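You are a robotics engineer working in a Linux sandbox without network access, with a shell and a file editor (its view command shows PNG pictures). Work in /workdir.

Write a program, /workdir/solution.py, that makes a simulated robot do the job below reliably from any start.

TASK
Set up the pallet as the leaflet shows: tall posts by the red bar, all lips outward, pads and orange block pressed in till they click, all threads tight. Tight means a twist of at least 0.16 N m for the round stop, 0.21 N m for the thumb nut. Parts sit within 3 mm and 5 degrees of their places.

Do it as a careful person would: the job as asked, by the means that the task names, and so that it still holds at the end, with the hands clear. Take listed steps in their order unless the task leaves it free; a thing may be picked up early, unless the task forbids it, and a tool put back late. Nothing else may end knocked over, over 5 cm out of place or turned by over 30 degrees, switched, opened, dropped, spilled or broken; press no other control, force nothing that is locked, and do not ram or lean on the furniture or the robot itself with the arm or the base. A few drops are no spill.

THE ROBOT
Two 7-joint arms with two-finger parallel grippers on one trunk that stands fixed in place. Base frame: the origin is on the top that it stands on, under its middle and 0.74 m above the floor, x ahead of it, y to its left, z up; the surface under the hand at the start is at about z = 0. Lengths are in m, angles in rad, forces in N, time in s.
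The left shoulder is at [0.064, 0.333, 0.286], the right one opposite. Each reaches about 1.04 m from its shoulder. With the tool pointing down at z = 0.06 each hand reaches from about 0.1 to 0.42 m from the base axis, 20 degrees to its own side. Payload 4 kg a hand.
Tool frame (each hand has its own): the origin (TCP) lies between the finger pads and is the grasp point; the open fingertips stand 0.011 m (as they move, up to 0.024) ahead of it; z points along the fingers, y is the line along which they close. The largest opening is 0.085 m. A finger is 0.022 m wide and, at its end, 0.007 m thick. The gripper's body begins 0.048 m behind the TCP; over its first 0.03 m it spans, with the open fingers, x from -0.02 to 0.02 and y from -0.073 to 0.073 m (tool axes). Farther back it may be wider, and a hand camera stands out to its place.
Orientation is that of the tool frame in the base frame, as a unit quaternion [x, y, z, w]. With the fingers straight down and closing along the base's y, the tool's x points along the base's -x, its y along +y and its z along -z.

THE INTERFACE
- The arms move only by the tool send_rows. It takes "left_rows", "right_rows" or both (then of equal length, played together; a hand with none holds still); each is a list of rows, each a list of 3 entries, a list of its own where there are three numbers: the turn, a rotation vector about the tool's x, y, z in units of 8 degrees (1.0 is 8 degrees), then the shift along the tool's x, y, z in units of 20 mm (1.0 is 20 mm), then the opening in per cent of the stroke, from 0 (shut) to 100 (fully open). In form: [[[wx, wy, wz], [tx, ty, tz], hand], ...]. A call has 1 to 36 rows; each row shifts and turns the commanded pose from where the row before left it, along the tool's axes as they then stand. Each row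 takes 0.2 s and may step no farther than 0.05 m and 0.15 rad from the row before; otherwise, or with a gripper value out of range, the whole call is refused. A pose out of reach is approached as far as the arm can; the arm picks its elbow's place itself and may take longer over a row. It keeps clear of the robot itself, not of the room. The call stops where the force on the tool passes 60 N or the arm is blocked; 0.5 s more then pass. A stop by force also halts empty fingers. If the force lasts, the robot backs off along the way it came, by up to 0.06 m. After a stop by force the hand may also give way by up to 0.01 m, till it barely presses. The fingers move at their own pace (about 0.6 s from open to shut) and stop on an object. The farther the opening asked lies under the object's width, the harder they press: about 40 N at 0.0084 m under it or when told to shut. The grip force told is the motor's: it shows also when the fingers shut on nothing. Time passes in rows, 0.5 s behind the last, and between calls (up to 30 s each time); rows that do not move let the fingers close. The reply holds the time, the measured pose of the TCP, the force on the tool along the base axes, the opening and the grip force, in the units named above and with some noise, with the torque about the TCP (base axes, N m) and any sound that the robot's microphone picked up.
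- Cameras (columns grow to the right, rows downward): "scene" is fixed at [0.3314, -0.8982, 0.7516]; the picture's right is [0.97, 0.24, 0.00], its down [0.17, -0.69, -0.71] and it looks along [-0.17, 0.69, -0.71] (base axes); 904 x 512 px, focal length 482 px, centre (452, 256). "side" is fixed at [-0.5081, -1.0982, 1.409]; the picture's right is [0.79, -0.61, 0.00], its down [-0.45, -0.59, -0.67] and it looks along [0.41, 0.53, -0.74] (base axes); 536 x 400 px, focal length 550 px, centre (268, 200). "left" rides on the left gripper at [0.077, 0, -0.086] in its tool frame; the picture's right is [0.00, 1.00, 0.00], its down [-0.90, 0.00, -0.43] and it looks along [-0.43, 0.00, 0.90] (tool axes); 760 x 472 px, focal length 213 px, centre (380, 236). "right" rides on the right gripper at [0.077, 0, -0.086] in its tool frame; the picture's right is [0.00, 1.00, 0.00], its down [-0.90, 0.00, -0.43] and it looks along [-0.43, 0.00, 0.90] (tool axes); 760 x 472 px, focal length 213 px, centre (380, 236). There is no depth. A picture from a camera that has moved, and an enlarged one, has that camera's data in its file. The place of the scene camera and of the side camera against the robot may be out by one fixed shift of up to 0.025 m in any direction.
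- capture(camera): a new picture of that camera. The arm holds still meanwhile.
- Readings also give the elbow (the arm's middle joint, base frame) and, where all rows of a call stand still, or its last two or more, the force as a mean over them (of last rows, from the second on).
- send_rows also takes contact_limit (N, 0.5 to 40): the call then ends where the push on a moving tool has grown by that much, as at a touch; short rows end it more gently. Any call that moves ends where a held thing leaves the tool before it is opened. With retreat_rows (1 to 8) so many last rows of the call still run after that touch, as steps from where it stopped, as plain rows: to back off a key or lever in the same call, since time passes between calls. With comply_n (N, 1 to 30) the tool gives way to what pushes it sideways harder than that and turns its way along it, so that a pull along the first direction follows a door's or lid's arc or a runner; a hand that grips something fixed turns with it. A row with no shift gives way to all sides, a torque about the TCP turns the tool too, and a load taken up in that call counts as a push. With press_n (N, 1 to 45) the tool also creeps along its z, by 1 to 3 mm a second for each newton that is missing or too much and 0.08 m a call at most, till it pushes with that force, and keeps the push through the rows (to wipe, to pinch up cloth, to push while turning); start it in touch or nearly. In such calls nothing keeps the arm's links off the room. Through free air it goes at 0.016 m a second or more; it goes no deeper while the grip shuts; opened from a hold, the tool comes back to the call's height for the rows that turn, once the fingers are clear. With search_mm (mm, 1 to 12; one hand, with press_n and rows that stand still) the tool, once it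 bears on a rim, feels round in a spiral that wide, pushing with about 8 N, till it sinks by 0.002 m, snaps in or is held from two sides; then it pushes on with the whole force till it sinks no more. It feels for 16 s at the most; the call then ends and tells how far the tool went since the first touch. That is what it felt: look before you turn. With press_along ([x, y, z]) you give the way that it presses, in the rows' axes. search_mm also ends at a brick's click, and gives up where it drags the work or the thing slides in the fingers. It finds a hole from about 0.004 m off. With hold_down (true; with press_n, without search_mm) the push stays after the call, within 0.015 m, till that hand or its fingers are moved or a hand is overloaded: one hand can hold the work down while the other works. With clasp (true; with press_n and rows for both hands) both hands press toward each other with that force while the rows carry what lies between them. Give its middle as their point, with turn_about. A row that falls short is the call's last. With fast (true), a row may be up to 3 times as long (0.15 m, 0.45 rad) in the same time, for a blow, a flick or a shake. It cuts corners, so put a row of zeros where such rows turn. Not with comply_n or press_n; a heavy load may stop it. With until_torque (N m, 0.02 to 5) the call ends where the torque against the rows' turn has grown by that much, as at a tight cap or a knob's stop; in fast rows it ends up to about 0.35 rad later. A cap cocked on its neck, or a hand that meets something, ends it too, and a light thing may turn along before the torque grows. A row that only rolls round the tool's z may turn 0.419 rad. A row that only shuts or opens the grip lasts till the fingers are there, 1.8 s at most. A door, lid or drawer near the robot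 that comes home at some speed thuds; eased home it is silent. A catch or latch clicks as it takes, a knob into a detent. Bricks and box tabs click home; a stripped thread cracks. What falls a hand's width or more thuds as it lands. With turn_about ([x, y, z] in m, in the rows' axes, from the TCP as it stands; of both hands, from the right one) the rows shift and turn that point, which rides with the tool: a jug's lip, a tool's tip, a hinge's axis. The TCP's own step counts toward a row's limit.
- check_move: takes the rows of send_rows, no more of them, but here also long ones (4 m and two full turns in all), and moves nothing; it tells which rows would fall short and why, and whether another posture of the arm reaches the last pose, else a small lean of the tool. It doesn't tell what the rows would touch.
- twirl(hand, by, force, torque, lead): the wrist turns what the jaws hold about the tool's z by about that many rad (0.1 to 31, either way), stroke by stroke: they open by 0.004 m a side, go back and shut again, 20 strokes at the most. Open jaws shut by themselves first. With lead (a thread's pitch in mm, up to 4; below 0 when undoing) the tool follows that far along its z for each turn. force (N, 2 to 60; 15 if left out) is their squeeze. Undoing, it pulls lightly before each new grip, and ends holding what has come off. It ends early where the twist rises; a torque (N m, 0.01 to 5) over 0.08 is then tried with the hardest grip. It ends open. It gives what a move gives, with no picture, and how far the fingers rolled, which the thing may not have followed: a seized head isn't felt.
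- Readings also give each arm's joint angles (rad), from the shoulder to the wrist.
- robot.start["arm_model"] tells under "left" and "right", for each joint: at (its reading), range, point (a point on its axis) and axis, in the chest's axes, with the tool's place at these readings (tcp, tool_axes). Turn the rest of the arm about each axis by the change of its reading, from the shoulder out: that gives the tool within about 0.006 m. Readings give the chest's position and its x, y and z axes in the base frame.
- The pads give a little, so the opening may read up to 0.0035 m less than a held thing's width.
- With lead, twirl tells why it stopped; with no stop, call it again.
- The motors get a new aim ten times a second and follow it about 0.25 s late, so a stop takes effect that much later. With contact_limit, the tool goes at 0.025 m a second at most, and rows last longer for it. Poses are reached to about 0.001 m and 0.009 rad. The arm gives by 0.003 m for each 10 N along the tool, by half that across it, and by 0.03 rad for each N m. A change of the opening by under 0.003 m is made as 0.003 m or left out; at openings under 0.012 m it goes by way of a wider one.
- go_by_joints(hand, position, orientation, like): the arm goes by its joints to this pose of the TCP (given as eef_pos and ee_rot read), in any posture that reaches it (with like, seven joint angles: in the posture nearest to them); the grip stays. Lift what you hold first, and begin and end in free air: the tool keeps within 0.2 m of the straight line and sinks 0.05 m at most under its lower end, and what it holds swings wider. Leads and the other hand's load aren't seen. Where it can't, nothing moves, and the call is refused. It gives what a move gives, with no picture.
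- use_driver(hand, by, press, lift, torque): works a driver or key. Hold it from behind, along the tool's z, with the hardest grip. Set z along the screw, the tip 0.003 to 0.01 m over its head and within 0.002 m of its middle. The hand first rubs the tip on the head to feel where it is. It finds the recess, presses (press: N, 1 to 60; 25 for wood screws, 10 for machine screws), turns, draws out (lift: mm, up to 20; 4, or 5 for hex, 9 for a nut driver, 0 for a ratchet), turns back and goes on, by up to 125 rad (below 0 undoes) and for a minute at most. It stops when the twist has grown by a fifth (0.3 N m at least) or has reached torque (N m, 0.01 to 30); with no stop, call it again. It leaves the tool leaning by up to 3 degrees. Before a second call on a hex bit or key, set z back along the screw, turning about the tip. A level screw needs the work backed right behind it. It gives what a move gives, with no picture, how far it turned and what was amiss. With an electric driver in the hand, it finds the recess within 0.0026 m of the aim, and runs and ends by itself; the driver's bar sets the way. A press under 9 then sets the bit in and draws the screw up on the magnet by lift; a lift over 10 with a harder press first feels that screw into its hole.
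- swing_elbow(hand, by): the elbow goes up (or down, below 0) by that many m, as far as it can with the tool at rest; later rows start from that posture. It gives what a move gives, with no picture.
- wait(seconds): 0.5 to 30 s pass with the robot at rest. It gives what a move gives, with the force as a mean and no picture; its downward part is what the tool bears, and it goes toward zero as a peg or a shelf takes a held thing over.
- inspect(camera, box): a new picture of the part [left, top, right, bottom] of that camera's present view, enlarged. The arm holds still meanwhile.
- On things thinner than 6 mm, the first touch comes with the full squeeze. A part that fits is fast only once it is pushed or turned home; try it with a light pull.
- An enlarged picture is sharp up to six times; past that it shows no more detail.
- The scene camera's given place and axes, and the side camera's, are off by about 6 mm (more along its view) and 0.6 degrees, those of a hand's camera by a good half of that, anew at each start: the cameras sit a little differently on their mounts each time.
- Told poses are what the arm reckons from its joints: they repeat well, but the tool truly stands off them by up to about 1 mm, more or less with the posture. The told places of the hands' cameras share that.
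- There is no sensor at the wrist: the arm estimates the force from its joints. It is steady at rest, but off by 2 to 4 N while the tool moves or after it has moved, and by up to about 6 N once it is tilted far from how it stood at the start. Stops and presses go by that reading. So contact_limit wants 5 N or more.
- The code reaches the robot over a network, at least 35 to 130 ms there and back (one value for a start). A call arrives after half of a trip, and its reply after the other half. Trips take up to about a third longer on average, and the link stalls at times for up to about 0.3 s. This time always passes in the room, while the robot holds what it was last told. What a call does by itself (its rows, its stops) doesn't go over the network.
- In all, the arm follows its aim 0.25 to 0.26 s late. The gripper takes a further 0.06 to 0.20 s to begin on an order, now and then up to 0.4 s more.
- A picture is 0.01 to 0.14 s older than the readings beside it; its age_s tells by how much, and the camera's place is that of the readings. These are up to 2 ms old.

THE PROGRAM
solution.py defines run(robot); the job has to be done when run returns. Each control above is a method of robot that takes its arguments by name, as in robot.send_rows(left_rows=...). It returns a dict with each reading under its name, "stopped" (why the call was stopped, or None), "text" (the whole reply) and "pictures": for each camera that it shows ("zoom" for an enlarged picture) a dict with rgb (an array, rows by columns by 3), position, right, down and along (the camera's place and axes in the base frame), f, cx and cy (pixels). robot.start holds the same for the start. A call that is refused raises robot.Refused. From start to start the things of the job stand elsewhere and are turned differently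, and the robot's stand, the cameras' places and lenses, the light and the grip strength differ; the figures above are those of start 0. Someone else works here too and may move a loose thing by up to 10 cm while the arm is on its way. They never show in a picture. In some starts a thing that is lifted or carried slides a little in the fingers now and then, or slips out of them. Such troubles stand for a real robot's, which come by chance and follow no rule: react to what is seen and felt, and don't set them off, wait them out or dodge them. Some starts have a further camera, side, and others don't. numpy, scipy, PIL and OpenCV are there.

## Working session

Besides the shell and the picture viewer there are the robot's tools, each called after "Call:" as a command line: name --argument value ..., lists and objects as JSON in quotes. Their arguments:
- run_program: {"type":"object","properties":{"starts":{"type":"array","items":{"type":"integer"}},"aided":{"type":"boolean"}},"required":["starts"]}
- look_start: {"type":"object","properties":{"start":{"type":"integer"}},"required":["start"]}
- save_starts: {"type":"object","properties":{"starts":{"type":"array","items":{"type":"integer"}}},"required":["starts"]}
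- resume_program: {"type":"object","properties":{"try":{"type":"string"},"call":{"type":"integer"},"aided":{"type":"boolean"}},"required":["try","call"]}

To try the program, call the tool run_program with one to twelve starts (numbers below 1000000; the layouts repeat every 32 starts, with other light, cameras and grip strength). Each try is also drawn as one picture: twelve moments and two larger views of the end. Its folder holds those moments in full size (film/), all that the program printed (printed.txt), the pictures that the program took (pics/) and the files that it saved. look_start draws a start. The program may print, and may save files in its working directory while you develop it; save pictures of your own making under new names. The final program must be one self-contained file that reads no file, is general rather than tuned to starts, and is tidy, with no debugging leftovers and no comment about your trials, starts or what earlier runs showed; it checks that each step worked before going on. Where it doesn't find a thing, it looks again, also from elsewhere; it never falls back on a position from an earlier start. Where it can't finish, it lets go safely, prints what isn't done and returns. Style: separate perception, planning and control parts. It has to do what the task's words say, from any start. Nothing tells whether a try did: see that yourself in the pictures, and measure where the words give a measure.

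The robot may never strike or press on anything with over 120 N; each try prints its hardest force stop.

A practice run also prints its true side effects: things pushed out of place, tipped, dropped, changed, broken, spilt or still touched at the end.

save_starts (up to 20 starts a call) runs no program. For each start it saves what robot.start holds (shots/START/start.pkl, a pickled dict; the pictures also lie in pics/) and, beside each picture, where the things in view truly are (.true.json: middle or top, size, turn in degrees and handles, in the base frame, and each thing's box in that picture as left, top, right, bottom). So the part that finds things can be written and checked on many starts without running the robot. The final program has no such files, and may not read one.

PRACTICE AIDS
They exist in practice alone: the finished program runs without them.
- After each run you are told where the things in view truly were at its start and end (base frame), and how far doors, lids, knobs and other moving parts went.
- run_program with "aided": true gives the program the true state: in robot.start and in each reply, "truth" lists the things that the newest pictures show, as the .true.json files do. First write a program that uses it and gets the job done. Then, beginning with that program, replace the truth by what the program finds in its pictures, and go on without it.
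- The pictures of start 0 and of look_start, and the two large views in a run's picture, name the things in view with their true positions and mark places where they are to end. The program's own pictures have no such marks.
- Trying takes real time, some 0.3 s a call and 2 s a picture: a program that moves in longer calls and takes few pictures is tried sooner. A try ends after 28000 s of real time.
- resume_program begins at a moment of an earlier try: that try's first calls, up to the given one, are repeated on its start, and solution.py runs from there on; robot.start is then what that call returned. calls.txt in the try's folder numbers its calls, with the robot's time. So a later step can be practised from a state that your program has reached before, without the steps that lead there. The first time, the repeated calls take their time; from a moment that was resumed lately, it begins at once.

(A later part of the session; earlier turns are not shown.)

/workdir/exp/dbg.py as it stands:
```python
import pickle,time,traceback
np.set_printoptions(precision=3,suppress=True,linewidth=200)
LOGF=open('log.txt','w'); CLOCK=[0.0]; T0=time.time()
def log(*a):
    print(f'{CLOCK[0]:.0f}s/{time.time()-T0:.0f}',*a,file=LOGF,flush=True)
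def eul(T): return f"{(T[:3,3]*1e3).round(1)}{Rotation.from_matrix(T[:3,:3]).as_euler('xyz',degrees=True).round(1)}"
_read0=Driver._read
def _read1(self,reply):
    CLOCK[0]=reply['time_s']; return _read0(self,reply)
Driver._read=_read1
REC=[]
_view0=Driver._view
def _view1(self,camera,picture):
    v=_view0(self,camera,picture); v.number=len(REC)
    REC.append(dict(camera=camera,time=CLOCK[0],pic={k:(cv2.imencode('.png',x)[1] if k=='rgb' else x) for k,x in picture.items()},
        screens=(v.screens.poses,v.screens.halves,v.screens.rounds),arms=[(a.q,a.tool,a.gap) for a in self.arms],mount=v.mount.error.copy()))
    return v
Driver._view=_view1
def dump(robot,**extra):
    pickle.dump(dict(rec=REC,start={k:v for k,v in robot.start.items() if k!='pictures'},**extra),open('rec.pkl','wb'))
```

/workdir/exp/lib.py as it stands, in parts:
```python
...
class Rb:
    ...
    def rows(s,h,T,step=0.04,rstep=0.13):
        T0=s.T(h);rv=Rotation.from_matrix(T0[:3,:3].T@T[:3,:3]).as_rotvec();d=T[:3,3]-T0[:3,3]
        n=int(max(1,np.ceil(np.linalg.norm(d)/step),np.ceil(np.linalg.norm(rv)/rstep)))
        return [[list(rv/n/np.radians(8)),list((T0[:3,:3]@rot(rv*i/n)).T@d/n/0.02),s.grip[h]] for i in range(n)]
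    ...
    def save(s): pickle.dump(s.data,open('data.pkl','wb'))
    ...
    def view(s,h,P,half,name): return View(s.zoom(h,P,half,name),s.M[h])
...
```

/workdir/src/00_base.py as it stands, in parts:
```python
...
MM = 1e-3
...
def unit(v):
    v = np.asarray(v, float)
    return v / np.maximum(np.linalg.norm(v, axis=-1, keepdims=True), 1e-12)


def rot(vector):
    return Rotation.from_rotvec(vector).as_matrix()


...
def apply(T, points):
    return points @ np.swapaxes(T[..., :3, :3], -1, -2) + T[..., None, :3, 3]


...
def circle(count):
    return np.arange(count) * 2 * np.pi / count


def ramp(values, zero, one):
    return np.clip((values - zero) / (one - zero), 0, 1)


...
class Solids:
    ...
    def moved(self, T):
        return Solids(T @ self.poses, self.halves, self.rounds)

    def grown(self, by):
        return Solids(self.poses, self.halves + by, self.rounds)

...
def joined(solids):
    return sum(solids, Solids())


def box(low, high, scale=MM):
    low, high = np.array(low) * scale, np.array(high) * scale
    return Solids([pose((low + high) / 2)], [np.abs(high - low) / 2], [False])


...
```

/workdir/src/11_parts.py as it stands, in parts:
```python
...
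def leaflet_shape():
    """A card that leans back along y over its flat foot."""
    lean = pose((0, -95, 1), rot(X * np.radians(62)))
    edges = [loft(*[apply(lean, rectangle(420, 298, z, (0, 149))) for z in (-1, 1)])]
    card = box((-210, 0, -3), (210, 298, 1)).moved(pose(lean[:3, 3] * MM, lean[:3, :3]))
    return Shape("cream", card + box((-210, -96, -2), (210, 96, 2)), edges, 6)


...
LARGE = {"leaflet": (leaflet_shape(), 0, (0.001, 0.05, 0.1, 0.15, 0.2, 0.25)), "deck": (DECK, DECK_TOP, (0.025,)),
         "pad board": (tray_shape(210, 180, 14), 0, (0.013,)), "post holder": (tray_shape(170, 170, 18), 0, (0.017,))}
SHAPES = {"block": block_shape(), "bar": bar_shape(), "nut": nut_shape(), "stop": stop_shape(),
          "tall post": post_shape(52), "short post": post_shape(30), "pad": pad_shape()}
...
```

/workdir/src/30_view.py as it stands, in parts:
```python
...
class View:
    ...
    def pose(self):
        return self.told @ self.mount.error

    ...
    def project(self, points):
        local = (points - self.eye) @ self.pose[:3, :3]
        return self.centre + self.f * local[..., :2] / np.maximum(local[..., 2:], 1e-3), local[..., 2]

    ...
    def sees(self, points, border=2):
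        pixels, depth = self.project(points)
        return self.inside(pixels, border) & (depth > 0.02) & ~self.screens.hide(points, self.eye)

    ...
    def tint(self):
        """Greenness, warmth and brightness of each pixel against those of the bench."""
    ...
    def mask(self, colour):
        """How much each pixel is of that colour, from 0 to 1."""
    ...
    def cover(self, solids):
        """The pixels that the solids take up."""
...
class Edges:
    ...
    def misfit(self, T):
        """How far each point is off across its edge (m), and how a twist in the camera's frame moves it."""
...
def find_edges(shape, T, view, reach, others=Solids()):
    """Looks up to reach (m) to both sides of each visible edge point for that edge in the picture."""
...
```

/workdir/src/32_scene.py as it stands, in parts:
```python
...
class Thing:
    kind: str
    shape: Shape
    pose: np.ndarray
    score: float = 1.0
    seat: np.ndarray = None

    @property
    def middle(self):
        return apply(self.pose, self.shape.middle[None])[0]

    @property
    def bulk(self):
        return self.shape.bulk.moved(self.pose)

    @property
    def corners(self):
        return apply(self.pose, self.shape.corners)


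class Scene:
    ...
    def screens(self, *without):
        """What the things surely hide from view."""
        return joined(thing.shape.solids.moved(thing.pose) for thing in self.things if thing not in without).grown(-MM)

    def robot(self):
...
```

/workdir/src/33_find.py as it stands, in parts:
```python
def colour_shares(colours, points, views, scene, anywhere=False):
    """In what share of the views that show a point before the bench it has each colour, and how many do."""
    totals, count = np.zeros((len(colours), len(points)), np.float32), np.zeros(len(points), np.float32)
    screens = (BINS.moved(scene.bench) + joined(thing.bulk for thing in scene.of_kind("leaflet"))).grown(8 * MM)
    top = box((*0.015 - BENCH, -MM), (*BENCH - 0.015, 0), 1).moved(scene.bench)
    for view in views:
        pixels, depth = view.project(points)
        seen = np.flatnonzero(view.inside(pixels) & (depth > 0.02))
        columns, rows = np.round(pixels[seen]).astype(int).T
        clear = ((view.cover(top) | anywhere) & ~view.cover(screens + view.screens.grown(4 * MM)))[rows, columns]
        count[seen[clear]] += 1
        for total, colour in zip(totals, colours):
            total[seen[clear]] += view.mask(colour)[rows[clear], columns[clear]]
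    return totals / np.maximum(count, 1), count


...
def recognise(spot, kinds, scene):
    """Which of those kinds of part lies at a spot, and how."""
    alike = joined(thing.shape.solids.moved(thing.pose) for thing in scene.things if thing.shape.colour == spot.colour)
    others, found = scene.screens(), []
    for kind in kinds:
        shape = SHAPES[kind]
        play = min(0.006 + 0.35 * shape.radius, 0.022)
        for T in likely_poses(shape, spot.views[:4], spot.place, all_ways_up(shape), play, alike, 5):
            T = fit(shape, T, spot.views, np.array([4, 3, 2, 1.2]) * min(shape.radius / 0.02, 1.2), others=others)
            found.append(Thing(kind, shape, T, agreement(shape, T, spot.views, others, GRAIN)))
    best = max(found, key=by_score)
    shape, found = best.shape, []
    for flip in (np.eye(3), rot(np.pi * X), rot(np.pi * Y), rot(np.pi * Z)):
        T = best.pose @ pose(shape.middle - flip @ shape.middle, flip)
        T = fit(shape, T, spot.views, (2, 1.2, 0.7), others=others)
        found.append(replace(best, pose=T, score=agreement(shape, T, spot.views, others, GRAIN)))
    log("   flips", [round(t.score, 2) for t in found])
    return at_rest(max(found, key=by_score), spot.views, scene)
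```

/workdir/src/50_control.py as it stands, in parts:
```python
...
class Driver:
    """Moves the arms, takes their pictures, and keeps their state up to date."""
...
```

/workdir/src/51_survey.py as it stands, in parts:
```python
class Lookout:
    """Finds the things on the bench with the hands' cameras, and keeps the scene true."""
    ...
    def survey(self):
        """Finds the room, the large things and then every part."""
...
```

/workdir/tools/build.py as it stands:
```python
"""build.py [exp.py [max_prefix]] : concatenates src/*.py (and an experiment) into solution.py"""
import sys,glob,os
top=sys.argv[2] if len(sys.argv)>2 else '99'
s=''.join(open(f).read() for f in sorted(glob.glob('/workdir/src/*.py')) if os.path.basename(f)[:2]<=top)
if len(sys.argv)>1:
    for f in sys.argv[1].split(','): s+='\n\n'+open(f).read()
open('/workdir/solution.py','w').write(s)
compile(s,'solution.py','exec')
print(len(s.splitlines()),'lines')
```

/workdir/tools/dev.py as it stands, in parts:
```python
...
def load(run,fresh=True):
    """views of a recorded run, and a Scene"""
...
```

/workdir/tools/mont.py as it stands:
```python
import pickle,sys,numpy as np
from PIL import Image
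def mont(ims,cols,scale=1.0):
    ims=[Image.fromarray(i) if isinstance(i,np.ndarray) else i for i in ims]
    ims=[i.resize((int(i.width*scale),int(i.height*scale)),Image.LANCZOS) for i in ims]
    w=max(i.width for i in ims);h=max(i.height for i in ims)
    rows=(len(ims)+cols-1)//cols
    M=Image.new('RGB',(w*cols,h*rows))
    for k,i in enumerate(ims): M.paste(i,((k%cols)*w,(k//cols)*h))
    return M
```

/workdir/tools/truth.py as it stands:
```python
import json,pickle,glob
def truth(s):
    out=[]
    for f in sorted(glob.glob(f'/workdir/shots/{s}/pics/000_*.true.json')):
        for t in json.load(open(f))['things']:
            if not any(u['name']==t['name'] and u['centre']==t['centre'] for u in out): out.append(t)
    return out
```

View /workdir/view/a.png

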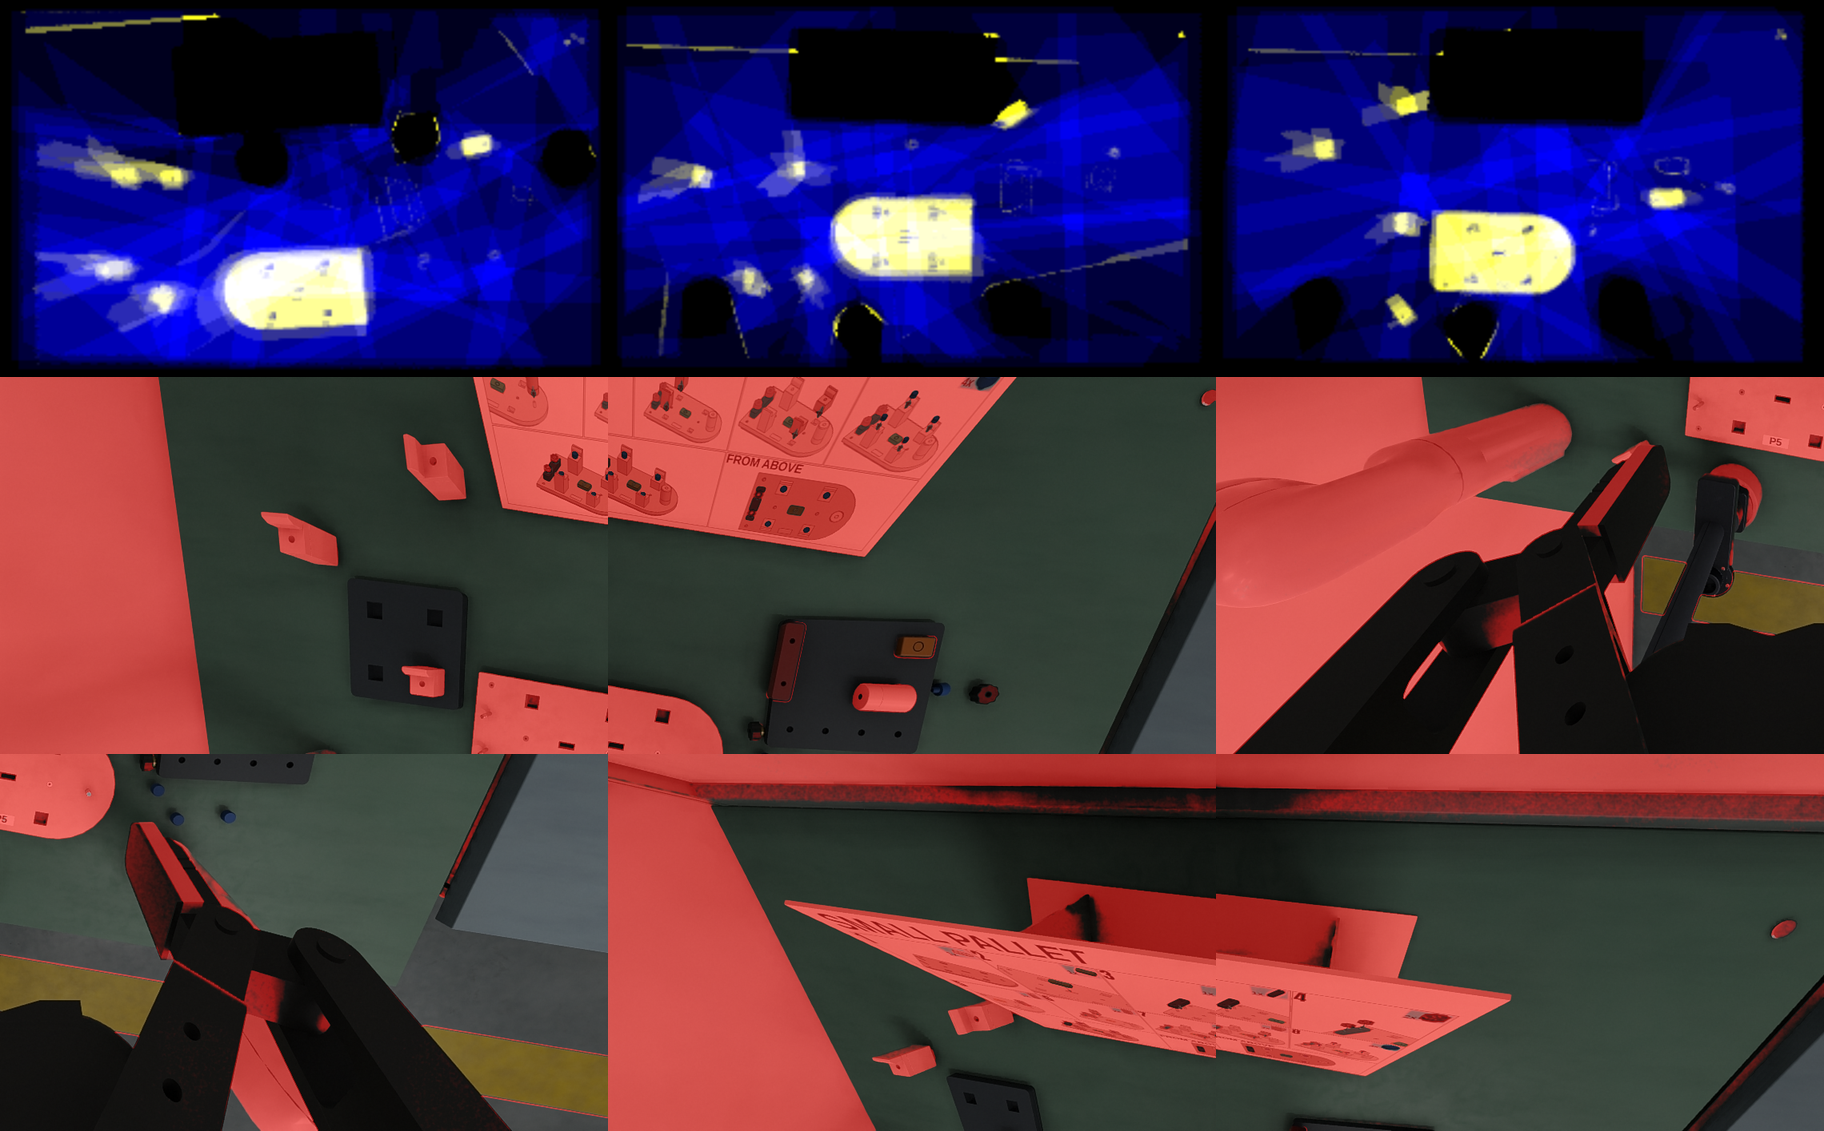

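```bash
cd /workdir && python3 - <<'E'
p='/workdir/src/33_find.py'; s=open(p).read()
s=s.replace('''        for total, colour in zip(totals, colours):
            total[seen[clear]] += view.mask(colour)[rows[clear], columns[clear]]
''','''        rows, columns = rows[clear], columns[clear]
        for total, colour in zip(totals, colours):
            alike = view.cover(scene.coloured(colour).grown(3 * MM))[rows, columns]
            total[seen[clear]] += view.mask(colour)[rows, columns] * np.where(alike, 0.45, 1)
''')
s=s.replace('''    alike = joined(thing.shape.solids.moved(thing.pose) for thing in scene.things if thing.shape.colour == spot.colour)
    others, found = scene.screens(), []''','''    alike, others, found = scene.coloured(spot.colour), scene.screens(), []''')
open(p,'w').write(s)
p='/workdir/src/32_scene.py'; s=open(p).read()
s=s.replace('''        return joined(thing.shape.solids.moved(thing.pose) for thing in self.things if thing not in without).grown(-MM)
''','''        return joined(thing.solids for thing in self.things if thing not in without).grown(-MM)

    def coloured(self, colour):
        return joined(thing.solids for thing in self.things if thing.shape.colour == colour)
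''')
s=s.replace('''    @property
    def bulk(self):
        return self.shape.bulk''','''    @property
    def solids(self):
        return self.shape.solids.moved(self.pose)

    @property
    def bulk(self):
        return self.shape.bulk''')
open(p,'w').write(s)
p='/workdir/src/11_parts.py'; s=open(p).read()
s=s.replace("(210, 96, 2)), edges, 6)","(210, 96, 2)), edges, 6, unseen=box((-130, -5, 0), (130, 75, 160)))")
open(p,'w').write(s)
E
PYTHONPATH=$PYTHONPATH:tools python3 /tmp/a.py | sed 's/.*(.black/black/'
cat > exp/survey.py <<'E'
def run(robot):
    d=Driver(robot); sc=d.scene
    try:
        Lookout(d).survey(); log('done')
    except Exception: log(traceback.format_exc())
    finally: dump(robot,things=[(t.kind,t.pose,t.score) for t in sc.things],bench=sc.bench)
E
python3 tools/build.py exp/dbg.py,exp/survey.py
```

```text
black', [1, 348, 255]), ('cream', [7, 4, 6, 5, 4, 229])] 1.8
black', [7, 4, 125]), ('cream', [11, 10, 4, 3, 6, 190])] 1.7
black', [4, 5, 309]), ('cream', [10, 9, 7, 5, 8, 65])] 1.9
black', [12, 7, 431]), ('cream', [10, 2, 9, 9, 10, 128])] 1.3
black', [10, 3, 144]), ('cream', [8, 5, 11, 6, 6, 58])] 1.4
black', [5, 8, 251]), ('cream', [7, 9, 3, 11, 5, 77])] 1.5
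black', [4, 4, 344]), ('cream', [11, 9, 2, 3, 12, 49])] 1.5
black', [6, 7, 205]), ('cream', [16, 4, 3, 5, 4, 35])] 1.5
black', [10, 6, 369]), ('cream', [10, 12, 6, 8, 4, 70])] 1.5
black', [8, 4, 483]), ('cream', [5, 13, 3, 6, 7, 38])] 1.4
black', [13, 10, 222]), ('cream', [11, 13, 3, 7, 13, 187])] 1.5
1503 lines
```

Call:
run_program --starts '[11,17,19,24]'

```text
start 11: the program ran to its end; ended at 225 s after 163 calls; force stops 0; side effects: none; picture: runs/013_start11/film.png
truly, at the start (base frame, m): pallet deck middle [0.174, -0.148, 0.03], turned 3.0 degrees; tall post middle [0.313, 0.176, 0.048], turned -84.0 degrees; tall post middle [0.409, 0.012, 0.042], turned 158.0 degrees; short post middle [0.224, 0.167, 0.037], turned -84.0 degrees; short post middle [0.226, -0.032, 0.019], turned -2.0 degrees; end bar middle [0.372, -0.358, 0.012], turned 79.0 degrees; rest pad middle [0.245, -0.402, 0.015], turned -95.0 degrees; rest pad middle [0.24, -0.452, 0.015], turned -95.0 degrees; rest pad middle [0.236, -0.501, 0.015], turned -95.0 degrees; rest pad middle [0.31, -0.653, 0.009], turned -98.0 degrees; data block middle [0.478, -0.545, 0.01], turned -123.0 degrees; round stop middle [0.154, -0.457, 0.018], turned 129.0 degrees; thumb nut middle [0.352, -0.61, 0.014], turned 178.0 degrees; thumb nut middle [0.406, -0.266, 0.009], turned -86.0 degrees; bushes bin middle [0.663, -0.66, 0.363], turned -90.0 degrees; dowels bin middle [0.663, 0.26, 0.363], turned -90.0 degrees
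truly, at the end (base frame, m): pallet deck middle [0.174, -0.148, 0.03], turned 3.0 degrees; tall post middle [0.313, 0.176, 0.048], turned -84.0 degrees; tall post middle [0.409, 0.012, 0.042], turned 158.0 degrees; short post middle [0.224, 0.167, 0.037], turned -84.0 degrees; short post middle [0.226, -0.032, 0.019], turned -2.0 degrees; end bar middle [0.372, -0.358, 0.012], turned 79.0 degrees; rest pad middle [0.245, -0.402, 0.015], turned -95.0 degrees; rest pad middle [0.24, -0.452, 0.015], turned -95.0 degrees; rest pad middle [0.236, -0.501, 0.015], turned -95.0 degrees; rest pad middle [0.31, -0.653, 0.009], turned -98.0 degrees; data block middle [0.478, -0.545, 0.01], turned -123.0 degrees; round stop middle [0.154, -0.457, 0.018], turned 129.0 degrees; thumb nut middle [0.352, -0.61, 0.014], turned 178.0 degrees; thumb nut middle [0.406, -0.266, 0.009], turned -86.0 degrees; pad board middle [0.3, -0.482, 0.007], turned -95.0 degrees; dowels bin middle [0.663, 0.26, 0.363], turned -90.0 degrees
solution.py:1438: UserWarning: Gimbal lock detected. Setting third angle to zero since it is not possible to uniquely determine all angles.
  self._identify(spot)

start 17: the program ran to its end; ended at 510 s after 337 calls; force stops 0; side effects: none; picture: runs/013_start17/film.png
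truly, at the start (base frame, m): pallet deck middle [0.217, -0.131, 0.03], turned 1.0 degrees; tall post middle [0.476, 0.209, 0.042], turned 125.0 degrees; tall post middle [0.434, -0.007, 0.034], turned -5.0 degrees; short post middle [0.087, 0.13, 0.031], turned -12.0 degrees; short post middle [0.266, 0.027, 0.037], turned -82.0 degrees; end bar middle [0.367, -0.432, 0.024], turned -78.0 degrees; rest pad middle [0.296, -0.295, 0.009], turned 14.0 degrees; rest pad middle [0.228, -0.48, 0.015], turned -90.0 degrees; rest pad middle [0.071, -0.458, 0.009], turned 115.0 degrees; rest pad middle [0.167, -0.561, 0.009], turned -10.0 degrees; data block middle [0.383, -0.697, 0.01], turned 164.0 degrees; round stop middle [0.361, -0.373, 0.025], turned 25.0 degrees; thumb nut middle [0.219, -0.301, 0.009], turned 95.0 degrees; thumb nut middle [0.354, -0.637, 0.009], turned 28.0 degrees; bushes bin middle [0.663, -0.66, 0.363], turned -90.0 degrees; leaflet middle [0.557, -0.17, 0.133], turned -88.0 degrees
truly, at the end (base frame, m): pallet deck middle [0.217, -0.131, 0.03], turned 1.0 degrees; tall post middle [0.476, 0.209, 0.042], turned 125.0 degrees; tall post middle [0.434, -0.007, 0.034], turned -5.0 degrees; short post middle [0.087, 0.13, 0.031], turned -12.0 degrees; short post middle [0.266, 0.027, 0.037], turned -82.0 degrees; end bar middle [0.367, -0.432, 0.024], turned -78.0 degrees; rest pad middle [0.296, -0.295, 0.009], turned 14.0 degrees; rest pad middle [0.228, -0.48, 0.015], turned -90.0 degrees; rest pad middle [0.071, -0.458, 0.009], turned 115.0 degrees; rest pad middle [0.167, -0.561, 0.009], turned -10.0 degrees; data block middle [0.383, -0.697, 0.01], turned 164.0 degrees; round stop middle [0.361, -0.373, 0.025], turned 25.0 degrees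; thumb nut middle [0.219, -0.301, 0.009], turned 95.0 degrees; thumb nut middle [0.354, -0.637, 0.009], turned 28.0 degrees; pad board middle [0.29, -0.505, 0.007], turned -90.0 degrees; bushes bin middle [0.663, -0.66, 0.363], turned -90.0 degrees

start 19: the program ran to its end; ended at 407 s after 266 calls; force stops 0; side effects: none; picture: runs/013_start19/film.png
truly, at the start (base frame, m): pallet deck middle [0.216, -0.093, 0.03], turned 90.0 degrees; tall post middle [0.358, 0.35, 0.042], turned -12.0 degrees; tall post middle [0.367, 0.132, 0.048], turned -82.0 degrees; short post middle [0.12, 0.241, 0.031], turned -101.0 degrees; short post middle [0.117, 0.117, 0.031], turned 25.0 degrees; end bar middle [0.32, -0.333, 0.024], turned -90.0 degrees; rest pad middle [0.165, -0.296, 0.009], turned -41.0 degrees; rest pad middle [0.296, -0.272, 0.009], turned 42.0 degrees; rest pad middle [0.134, -0.37, 0.009], turned 157.0 degrees; rest pad middle [0.219, -0.542, 0.009], turned -11.0 degrees; data block middle [0.346, -0.531, 0.01], turned -3.0 degrees; round stop middle [0.49, -0.323, 0.018], turned 37.0 degrees; thumb nut middle [0.424, -0.11, 0.009], turned -51.0 degrees; thumb nut middle [0.407, -0.55, 0.009], turned -131.0 degrees; leaflet middle [0.581, -0.081, 0.133], turned -92.0 degrees; bushes bin middle [0.663, -0.56, 0.363], turned -90.0 degrees
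truly, at the end (base frame, m): pallet deck middle [0.216, -0.093, 0.03], turned 90.0 degrees; tall post middle [0.358, 0.35, 0.042], turned -12.0 degrees; tall post middle [0.367, 0.132, 0.048], turned -82.0 degrees; short post middle [0.12, 0.241, 0.031], turned -101.0 degrees; short post middle [0.117, 0.117, 0.031], turned 25.0 degrees; end bar middle [0.32, -0.333, 0.024], turned -90.0 degrees; rest pad middle [0.165, -0.296, 0.009], turned -41.0 degrees; rest pad middle [0.296, -0.272, 0.009], turned 42.0 degrees; rest pad middle [0.134, -0.37, 0.009], turned 157.0 degrees; rest pad middle [0.219, -0.542, 0.009], turned -11.0 degrees; data block middle [0.346, -0.531, 0.01], turned -3.0 degrees; round stop middle [0.49, -0.323, 0.018], turned 37.0 degrees; thumb nut middle [0.424, -0.11, 0.009], turned -51.0 degrees; thumb nut middle [0.407, -0.55, 0.009], turned -131.0 degrees; pad board middle [0.29, -0.405, 0.007], turned -90.0 degrees; bushes bin middle [0.663, -0.56, 0.363], turned -90.0 degrees

start 24: the program ran to its end; ended at 685 s after 438 calls; force stops 0; side effects: none; picture: runs/013_start24/film.png
truly, at the start (base frame, m): pallet deck middle [0.176, -0.074, 0.03], turned -92.0 degrees; tall post middle [0.408, 0.31, 0.042], turned -88.0 degrees; tall post middle [0.507, 0.13, 0.042], turned 9.0 degrees; short post middle [0.049, 0.151, 0.031], turned -56.0 degrees; short post middle [0.245, 0.145, 0.037], turned -90.0 degrees; end bar middle [0.326, -0.283, 0.024], turned -89.0 degrees; rest pad middle [0.144, -0.329, 0.009], turned 101.0 degrees; rest pad middle [0.185, -0.291, 0.009], turned 25.0 degrees; rest pad middle [0.159, -0.402, 0.009], turned -22.0 degrees; rest pad middle [0.318, -0.502, 0.009], turned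 -165.0 degrees; data block middle [0.368, -0.446, 0.016], turned -85.0 degrees; round stop middle [0.297, -0.418, 0.031], turned -178.0 degrees; thumb nut middle [0.226, -0.267, 0.014], turned 11.0 degrees; thumb nut middle [0.319, -0.56, 0.009], turned 9.0 degrees; bushes bin middle [0.663, -0.56, 0.363], turned -90.0 degrees; leaflet middle [0.577, -0.153, 0.133], turned -92.0 degrees
truly, at the end (base frame, m): pallet deck middle [0.176, -0.074, 0.03], turned -92.0 degrees; tall post middle [0.408, 0.31, 0.042], turned -88.0 degrees; tall post middle [0.507, 0.13, 0.042], turned 9.0 degrees; short post middle [0.049, 0.151, 0.031], turned -56.0 degrees; short post middle [0.245, 0.145, 0.037], turned -90.0 degrees; end bar middle [0.326, -0.283, 0.024], turned -89.0 degrees; rest pad middle [0.144, -0.329, 0.009], turned 101.0 degrees; rest pad middle [0.185, -0.291, 0.009], turned 25.0 degrees; rest pad middle [0.159, -0.402, 0.009], turned -22.0 degrees; rest pad middle [0.318, -0.502, 0.009], turned -165.0 degrees; data block middle [0.368, -0.446, 0.016], turned -85.0 degrees; round stop middle [0.297, -0.418, 0.031], turned -178.0 degrees; thumb nut middle [0.226, -0.267, 0.014], turned 11.0 degrees; thumb nut middle [0.319, -0.56, 0.009], turned 9.0 degrees; pad board middle [0.304, -0.384, 0.007], turned -85.0 degrees; dowels bin middle [0.663, 0.36, 0.363], turned -90.0 degrees
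```

```bash
cd /workdir && sed -i 's/^import pickle,time,traceback/import pickle,time,traceback,warnings\nwarnings.simplefilter("ignore")/' exp/dbg.py; for s in 11 24; do grep -v hop runs/013_start$s/log.txt | sed 's/np.float64//g; s/  */ /g' | cut -c1-190 | head -48; done; grep -h "found\|Trouble" runs/013_start1[79]/log.txt | sed 's/  */ /g' | awk '{print $3,$4,$5}' | tr '\n' ';'
```

```text
62s/28 large leaflet 0.8 [ 592.9 -201.9 -0.2][ -0. 0. -80.4]
62s/29 large deck 0.77 [ 174.6 -147.8 25.8][0. 0. 3.5]
149s/53 calibrated [ 174.4 -148.1 27.3][0. 0. 3.3] 0.9 [array([ 0.2, 2.6, -6.3, -0.4, 0.8, 1.6]), array([-0.4, 0.5, -3.5, 0.9, -0. , 5.4])]
149s/55 large pad board 0.87 [ 300.4 -481.1 -0.1][ 0. -0. 84.7]
149s/55 large post holder 0.85 [272.7 126.6 -0.1][0. 0. 6.]
149s/57 spots [('red', [371, -355, 22]), ('cream', [411, 12, 34]), ('cream', [225, -31, 28]), ('cream', [155, -459, 25]), ('cream', [312, 174, 45]), ('cream', [225, 166, 43]), ('orange', [47
224s/95 flips [(0.89), (0.89), (0.89), (0.89)]
224s/95 found bar 0.83 [ 371.7 -358.6 12. ][ 79. -90. 0.] [36, 47, 62]
224s/100 flips [(0.7), (0.34), (0.34), (0.48)]
224s/100 found tall post 0.7 [408.4 12.3 13.4][ 0.1 -0.1 158. ] [43, 48, 67, 77]
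224s/104 flips [(0.56), (0.45), (0.36), (0.51)]
224s/104 found tall post 0.56 [225.8 -13.7 20.1][-89.9 1.4 178.5] [44, 59, 68]
224s/107 flips [(0.7), (0.56), (0.56), (0.7)]
224s/107 found stop 0.71 [ 172.9 -479.9 19.7][ 90. 12.3 -141.4] [37, 63, 70, 80]
224s/109 flips [(0.53), (0.51), (0.4), (0.51)]
224s/109 found short post 0.52 [312.5 175.2 70.4][180. 0. -84.2] [45, 60, 78]
224s/112 flips [(0.81), (0.39), (0.4), (0.51)]
224s/112 found short post 0.8 [222.9 166.1 18. ][ 0. -0. -84.4] [46, 61, 69, 79]
224s/113 flips [(0.82), (0.22), (0.22), (0.82)]
224s/114 found block 0.82 [ 477.3 -544.5 9.5][ 0.7 -0. 56.9] [49, 52, 71, 81]
224s/114 flips [(0.61), (0.77), (0.77), (0.61)]
224s/114 found nut 0.77 [ 403.4 -266.8 3. ][ -9.5 -4.5 -84.3] [38, 50, 53]
224s/115 flips [(0.53), (0.37), (0.37), (0.53)]
224s/115 found nut 0.53 [ 351.8 -600.2 15.8][-88.7 12.1 178.6] [39, 54, 72, 82]
224s/116 flips [(0.94), (0.45), (0.45), (0.94)]
224s/116 found pad 0.94 [ 309.7 -652.3 8.9][ 0.8 1.6 105.4] [55, 73, 83]
224s/117 flips [(0.92), (0.36), (0.36), (0.92)]
224s/117 found pad 0.92 [ 236.1 -500.8 15.6][ -0.4 -1. -96.6] [40, 56, 64, 74, 84]
224s/118 flips [(0.92), (0.37), (0.37), (0.92)]
224s/118 found pad 0.92 [ 244.9 -401.6 15.2][ 2.9 1.8 89. ] [41, 51, 57, 65, 75]
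224s/119 flips [(0.92), (0.35), (0.35), (0.92)]
224s/119 found pad 0.92 [ 240.5 -451.3 15.4][ 0.7 1. 96.7] [42, 58, 66, 76]
224s/119 done
64s/29 large leaflet 0.83 [ 580.9 -153.5 -0.1][ -0. -0. -91.9]
64s/30 large deck 0.68 [173.4 -76.9 25.9][ -0. -0. -93.2]
132s/50 calibrated [176. -73.5 26.4][ -0. -0. -92.6] 0.8 [array([-0.5, 2.7, -0.5, -2.1, -3.2, 8.2]), array([ 6.3, -0.9, 4.2, -3.9, -3.6, 3.3])]
132s/51 large post holder 0.78 [290.6 189.3 -0.1][-0. 0. -0.2]
132s/52 large pad board 0.67 [ 304.1 -384. -0.1][ 0. 0. 95.1]
132s/54 spots [('red', [327, -284, 31]), ('cream', [411, 307, 34]), ('cream', [506, 127, 34]), ('cream', [295, -419, 43]), ('cream', [51, 154, 32]), ('cream', [250, 144, 42]), ('orange', [36
213s/94 flips [(0.7), (0.7), (0.7), (0.7)]
213s/94 found bar 0.7 [ 326.7 -283. 22.9][ 0.2 0.2 90.7] [36, 48, 66, 72]
213s/98 flips [(0.73), (0.38), (0.4), (0.45)]
213s/98 found tall post 0.71 [408.1 309.4 12. ][ 0. 0. -88.7] [57, 61, 78]
213s/103 flips [(0.6), (0.33), (0.34), (0.43)]
213s/103 found tall post 0.59 [505.7 128.6 12. ][ 0. -0. 9.] [45, 58, 62, 79]
213s/106 flips [(0.82), (0.77), (0.77), (0.82)]
213s/106 found stop 0.82 [ 294.3 -387.6 30.7][90.2 1.6 4.3] [37, 49, 67, 73, 80]
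213s/108 flips [(0.68), (0.36), (0.34), (0.45)]
213s/108 found short post 0.68 [ 48.6 153. 13.5][ 0.4 0.5 -57.5] [46, 59, 64]
213s/111 flips [(0.66), (0.38), (0.32), (0.47)]
213s/111 found short post 0.66 [244.8 145.3 18. ][ -0. 0. -90.4] [47, 60, 63, 65]
213s/112 flips [(0.74), (0.41), (0.41), (0.74)]
213s/112 found block 0.74 [ 367.2 -446.7 12.8][ 2.7 0.1 94.7] [38, 50, 68, 81]
213s/113 flips [(0.36), (0.17), (0.17), (0.36)]
213s/113 found nut 0.36 [ 310.3 -563.6 20.3][136.5 -6.1 107. ] [39, 51, 82]
213s/114 flips [(0.48), (0.32), (0.32), (0.48)]
213s/114 found nut 0.43 [ 228.1 -274.6 13.9][ 90. -0. -171.4] [40, 52, 69, 74]
213s/115 flips [(0.69), (0.44), (0.44), (0.69)]
213s/115 found pad 0.64 [ 185.9 -289.4 8. ][ 0. -0. -142.8] [41, 53, 70, 75]
213s/116 flips [(0.72), (0.39), (0.39), (0.72)]
213s/116 found pad 0.71 [ 316.2 -500.8 9. ][90. 5.6 14.2] [42, 54, 83]
213s/116 flips [(0.77), (0.33), (0.33), (0.77)]
213s/116 found pad 0.77 [ 143.9 -327.9 7. ][ 5. -0. 107.2] [43, 55, 76]
213s/117 flips [(0.71), (0.24), (0.24), (0.71)]
213s/117 found pad 0.71 [ 159.5 -400. 6.4][ 0.1 -1. -90. ] [44, 56, 71, 77, 84]
247s/136 spots [('black', [318, -561, 14]), ('black', [225, -265, 17]), ('black', [48, 20, 18])]
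292s/151 flips [(0.28), (0.19), (0.19), (0.28)]
292s/151 found nut 0.28 [ 315.1 -569.5 19.2][-137.5 1.7 -19.3] [93, 99, 101]
292s/152 flips [(0.48), (0.3), (0.3), (0.48)]
292s/152 found nut 0.48 [ 227.1 -273.8 14.2][-85.4 10.8 12.5] [94, 95, 97]
292s/152 flips [(0.01), (0.01), (0.01), (0.01)]
292s/152 found nut 0.01 [32.2 8.1 43.8][144.9 5. 76.5] [96, 98, 100]
329s/172 spots [('black', [318, -562, 13]), ('black', [225, -264, 18]), ('black', [229, -128, 29]), ('black', [51, 16, 25])]
389s/193 flips [(0.33), (0.27), (0.27), (0.33)]
389s/193 found nut 0.33 [ 311.6 -565.8 19.4][130.4 9.8 136.3] [109, 118, 120]
389s/194 flips [(0.46), (0.28), (0.28), (0.46)]
389s/194 found nut 0.46 [ 225.2 -276.1 14.2][ 86.5 11.3 -170.3] [110, 112, 116]
389s/194 flips [(0.31), (0.35), (0.35), (0.31)]
389s/194 found nut 0.35 [ 223.9 -130.7 17.4][-76.4 15.8 -72.3] [111, 113, 114, 117]
389s/194 flips [(0.07), (0.04), (0.04), (0.07)]
389s/194 found nut 0.07 [43.1 12.2 31.6][-41. -1.2 136.7] [115, 119]
bar 0.68 [;tall post 0.67;tall post 0.73;stop 0.63 [;short post 0.58;short post 0.59;block 0.63 [;nut 0.46 [;nut 0.5 [;pad 0.6 [;pad 0.55 [;pad 0.62 [;pad 0.64 [;nut 0.46 [;nut 0.47 [;nut 0.21 [13.3;pad 0.67 [;nut 0.44 [;nut 0.43 [;nut 0.43 [;nut 0.02 [;pad 0.54 [;nut 0.56 [;nut 0.51 [;pad 0.62 [;bar 0.53 [;stop 0.61 [;short post 0.46;tall post 0.65;short post 0.6;tall post 0.62;block 0.59 [;nut 0.31 [;nut 0.39 [;pad 0.5 [;pad 0.52 [;pad 0.54 [;pad 0.57 [;short post 0.52;nut 0.26 [;nut 0.33 [;nut 0.32 [;pad 0.84 [;nut 0.54 [;nut 0.79 [;
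```

```bash
cd /workdir && cat >> tools/dev.py <<'E'
def things_of(d): return [Thing(k,(SHAPES[k] if k in SHAPES else LARGE[k][0]),T,s) for k,T,s in d['things']]
def crop(im,view,T,shape,size=300,m=1.25):
    c,dep=view.project(apply(T,shape.middle[None])); r=shape.radius*m*view.f/dep[0]
    M=np.array([[size/2/r,0,size/2-c[0,0]*size/2/r],[0,size/2/r,size/2-c[0,1]*size/2/r]])
    out=cv2.warpAffine(im,M,(size,size),flags=cv2.INTER_CUBIC); return out,M
def show(shape,T,view,size=300,gain=1.0,dots=True):
    out,M=crop(np.clip(view.rgb*gain,0,255).astype(np.uint8),view,T,shape,size)
    if dots:
        e=find_edges(shape,T,view,1*MM); px=view.project(apply(T,e.points))[0]@M[:,:2].T+M[:,2]
        for p,w,o in zip(px,e.weights,e.misfit(T)[0]):
            cv2.circle(out,tuple(np.round(p*16).astype(int).tolist()),14,(0,255,0) if w>0.1 and abs(o)<0.5*MM else (255,255,0) if w>0.1 else (255,0,255),-1,cv2.LINE_AA,4)
    return out
E
cat > /tmp/b.py <<'E'
exec(open('/workdir/tools/dev.py').read())
ims=[]
views,sc,d=load('013_start24',False)
for nums,P,R in (([39,51,82],[0.319,-0.56,0],rot(Z*0.15)),([40,52,69],[.228,-.2746,.0139],Rotation.from_euler('xyz',[90,0,-171],degrees=True).as_matrix())):
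    for n in nums: ims.append(show(SHAPES['nut'],pose(P,R),views[n],gain=2.2,dots=False))
for nums,P,R in (([39,51,82],[0.319,-0.56,0],rot(Z*0.15)),([40,52,69],[.228,-.2746,.0139],Rotation.from_euler('xyz',[90,0,-171],degrees=True).as_matrix())):
    for n in nums: ims.append(crop((np.dstack([views[n].mask('black')]*3)*255).astype(np.uint8),views[n],pose(P,R),SHAPES['nut'])[0])
views,sc,d=load('013_start11',False); th=things_of(d)
for i,nums in ((6,[44,59,68]),(8,[45,60,78]),(5,[43,48,67]),(7,[37,63,70])):
    for n in nums: ims.append(show(th[i].shape,th[i].pose,views[n]))
mont(ims,6,1).save('view/a.png')
E
PYTHONPATH=$PYTHONPATH:tools python3 /tmp/b.py
```

```text
(no output)
```

View /workdir/view/a.png

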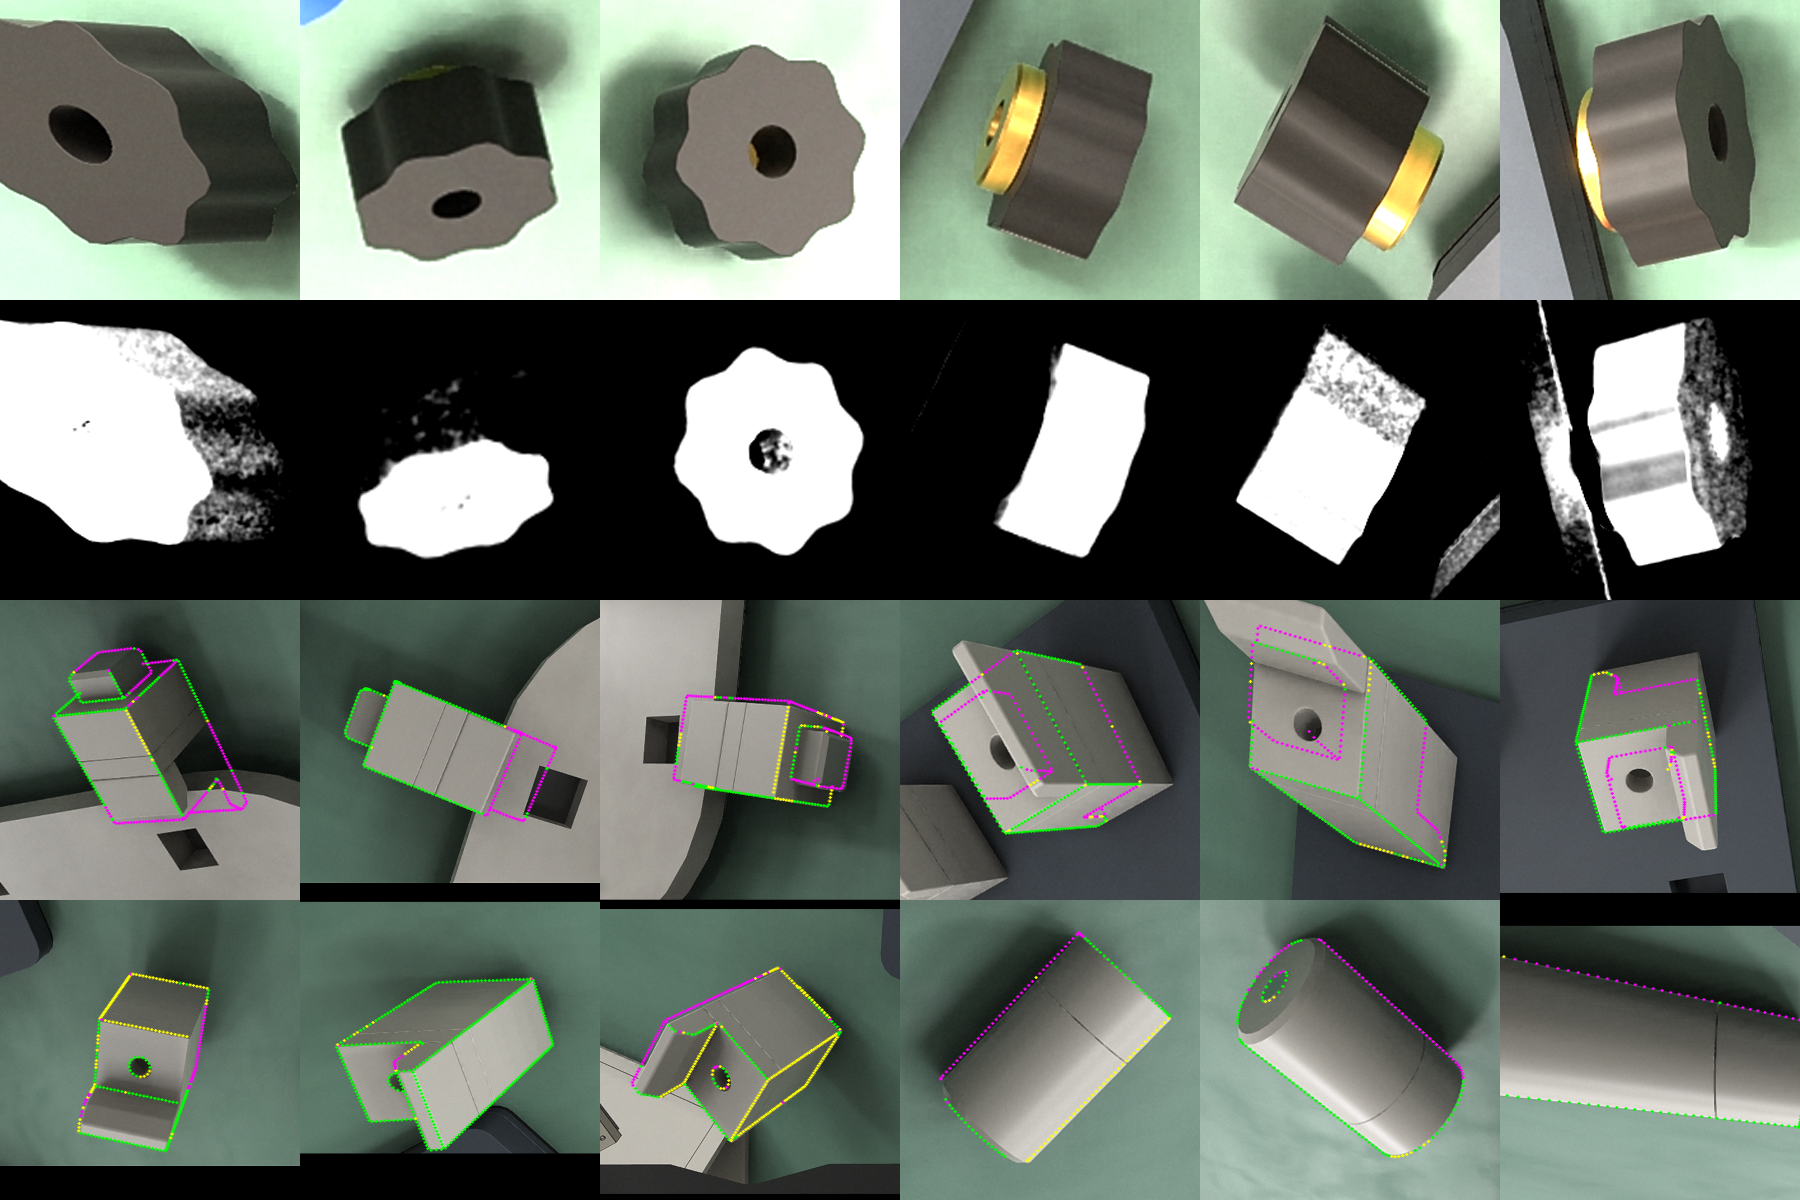

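```bash
cd /workdir && cat > /tmp/b.py <<'E'
exec(open('/workdir/tools/dev.py').read())
from truth import truth
ims=[];rows=[]
for s in (11,17,19,24):
    views,sc,d=load(f'013_start{s}',False)
    for t in [x for x in truth(s) if x['name']=='thumb nut' and x['tilt']==0][:1]:
        T=pose([*t['centre'][:2],t['foot_top_z'][0]])
        vs=[v for v in views if v.f>1000 and v.sees(T[None,:3,3]+0.01*Z,60).all() and np.linalg.norm(v.project(T[None,:3,3])[0]-v.size/2)<120]
        vs=sorted(vs,key=lambda v:unit(v.eye-T[:3,3])[2])
        for v in (vs[0],vs[-1]):
            g,w,l=np.moveaxis(v.tint(),-1,0)
            a=[np.clip(v.rgb*1.8,0,255).astype(np.uint8)]+[cv2.applyColorMap((ramp(x,lo,hi)*255).astype(np.uint8),cv2.COLORMAP_TURBO)[...,::-1].copy() for x,lo,hi in ((g,-0.3,0.1),(w,-0.2,0.4),(l,-2.5,0.5))]
            ims+=[crop(x,v,T,SHAPES['nut'],220,1.6)[0] for x in a]
bar=cv2.applyColorMap(np.tile(np.linspace(0,255,220).astype(np.uint8),(60,1)),cv2.COLORMAP_TURBO)[...,::-1].copy(); bar[:,::22]=0
mont(ims+[bar],8,1).save('view/a.png')
E
PYTHONPATH=$PYTHONPATH:tools python3 /tmp/b.py
```

```text
(no output)
```

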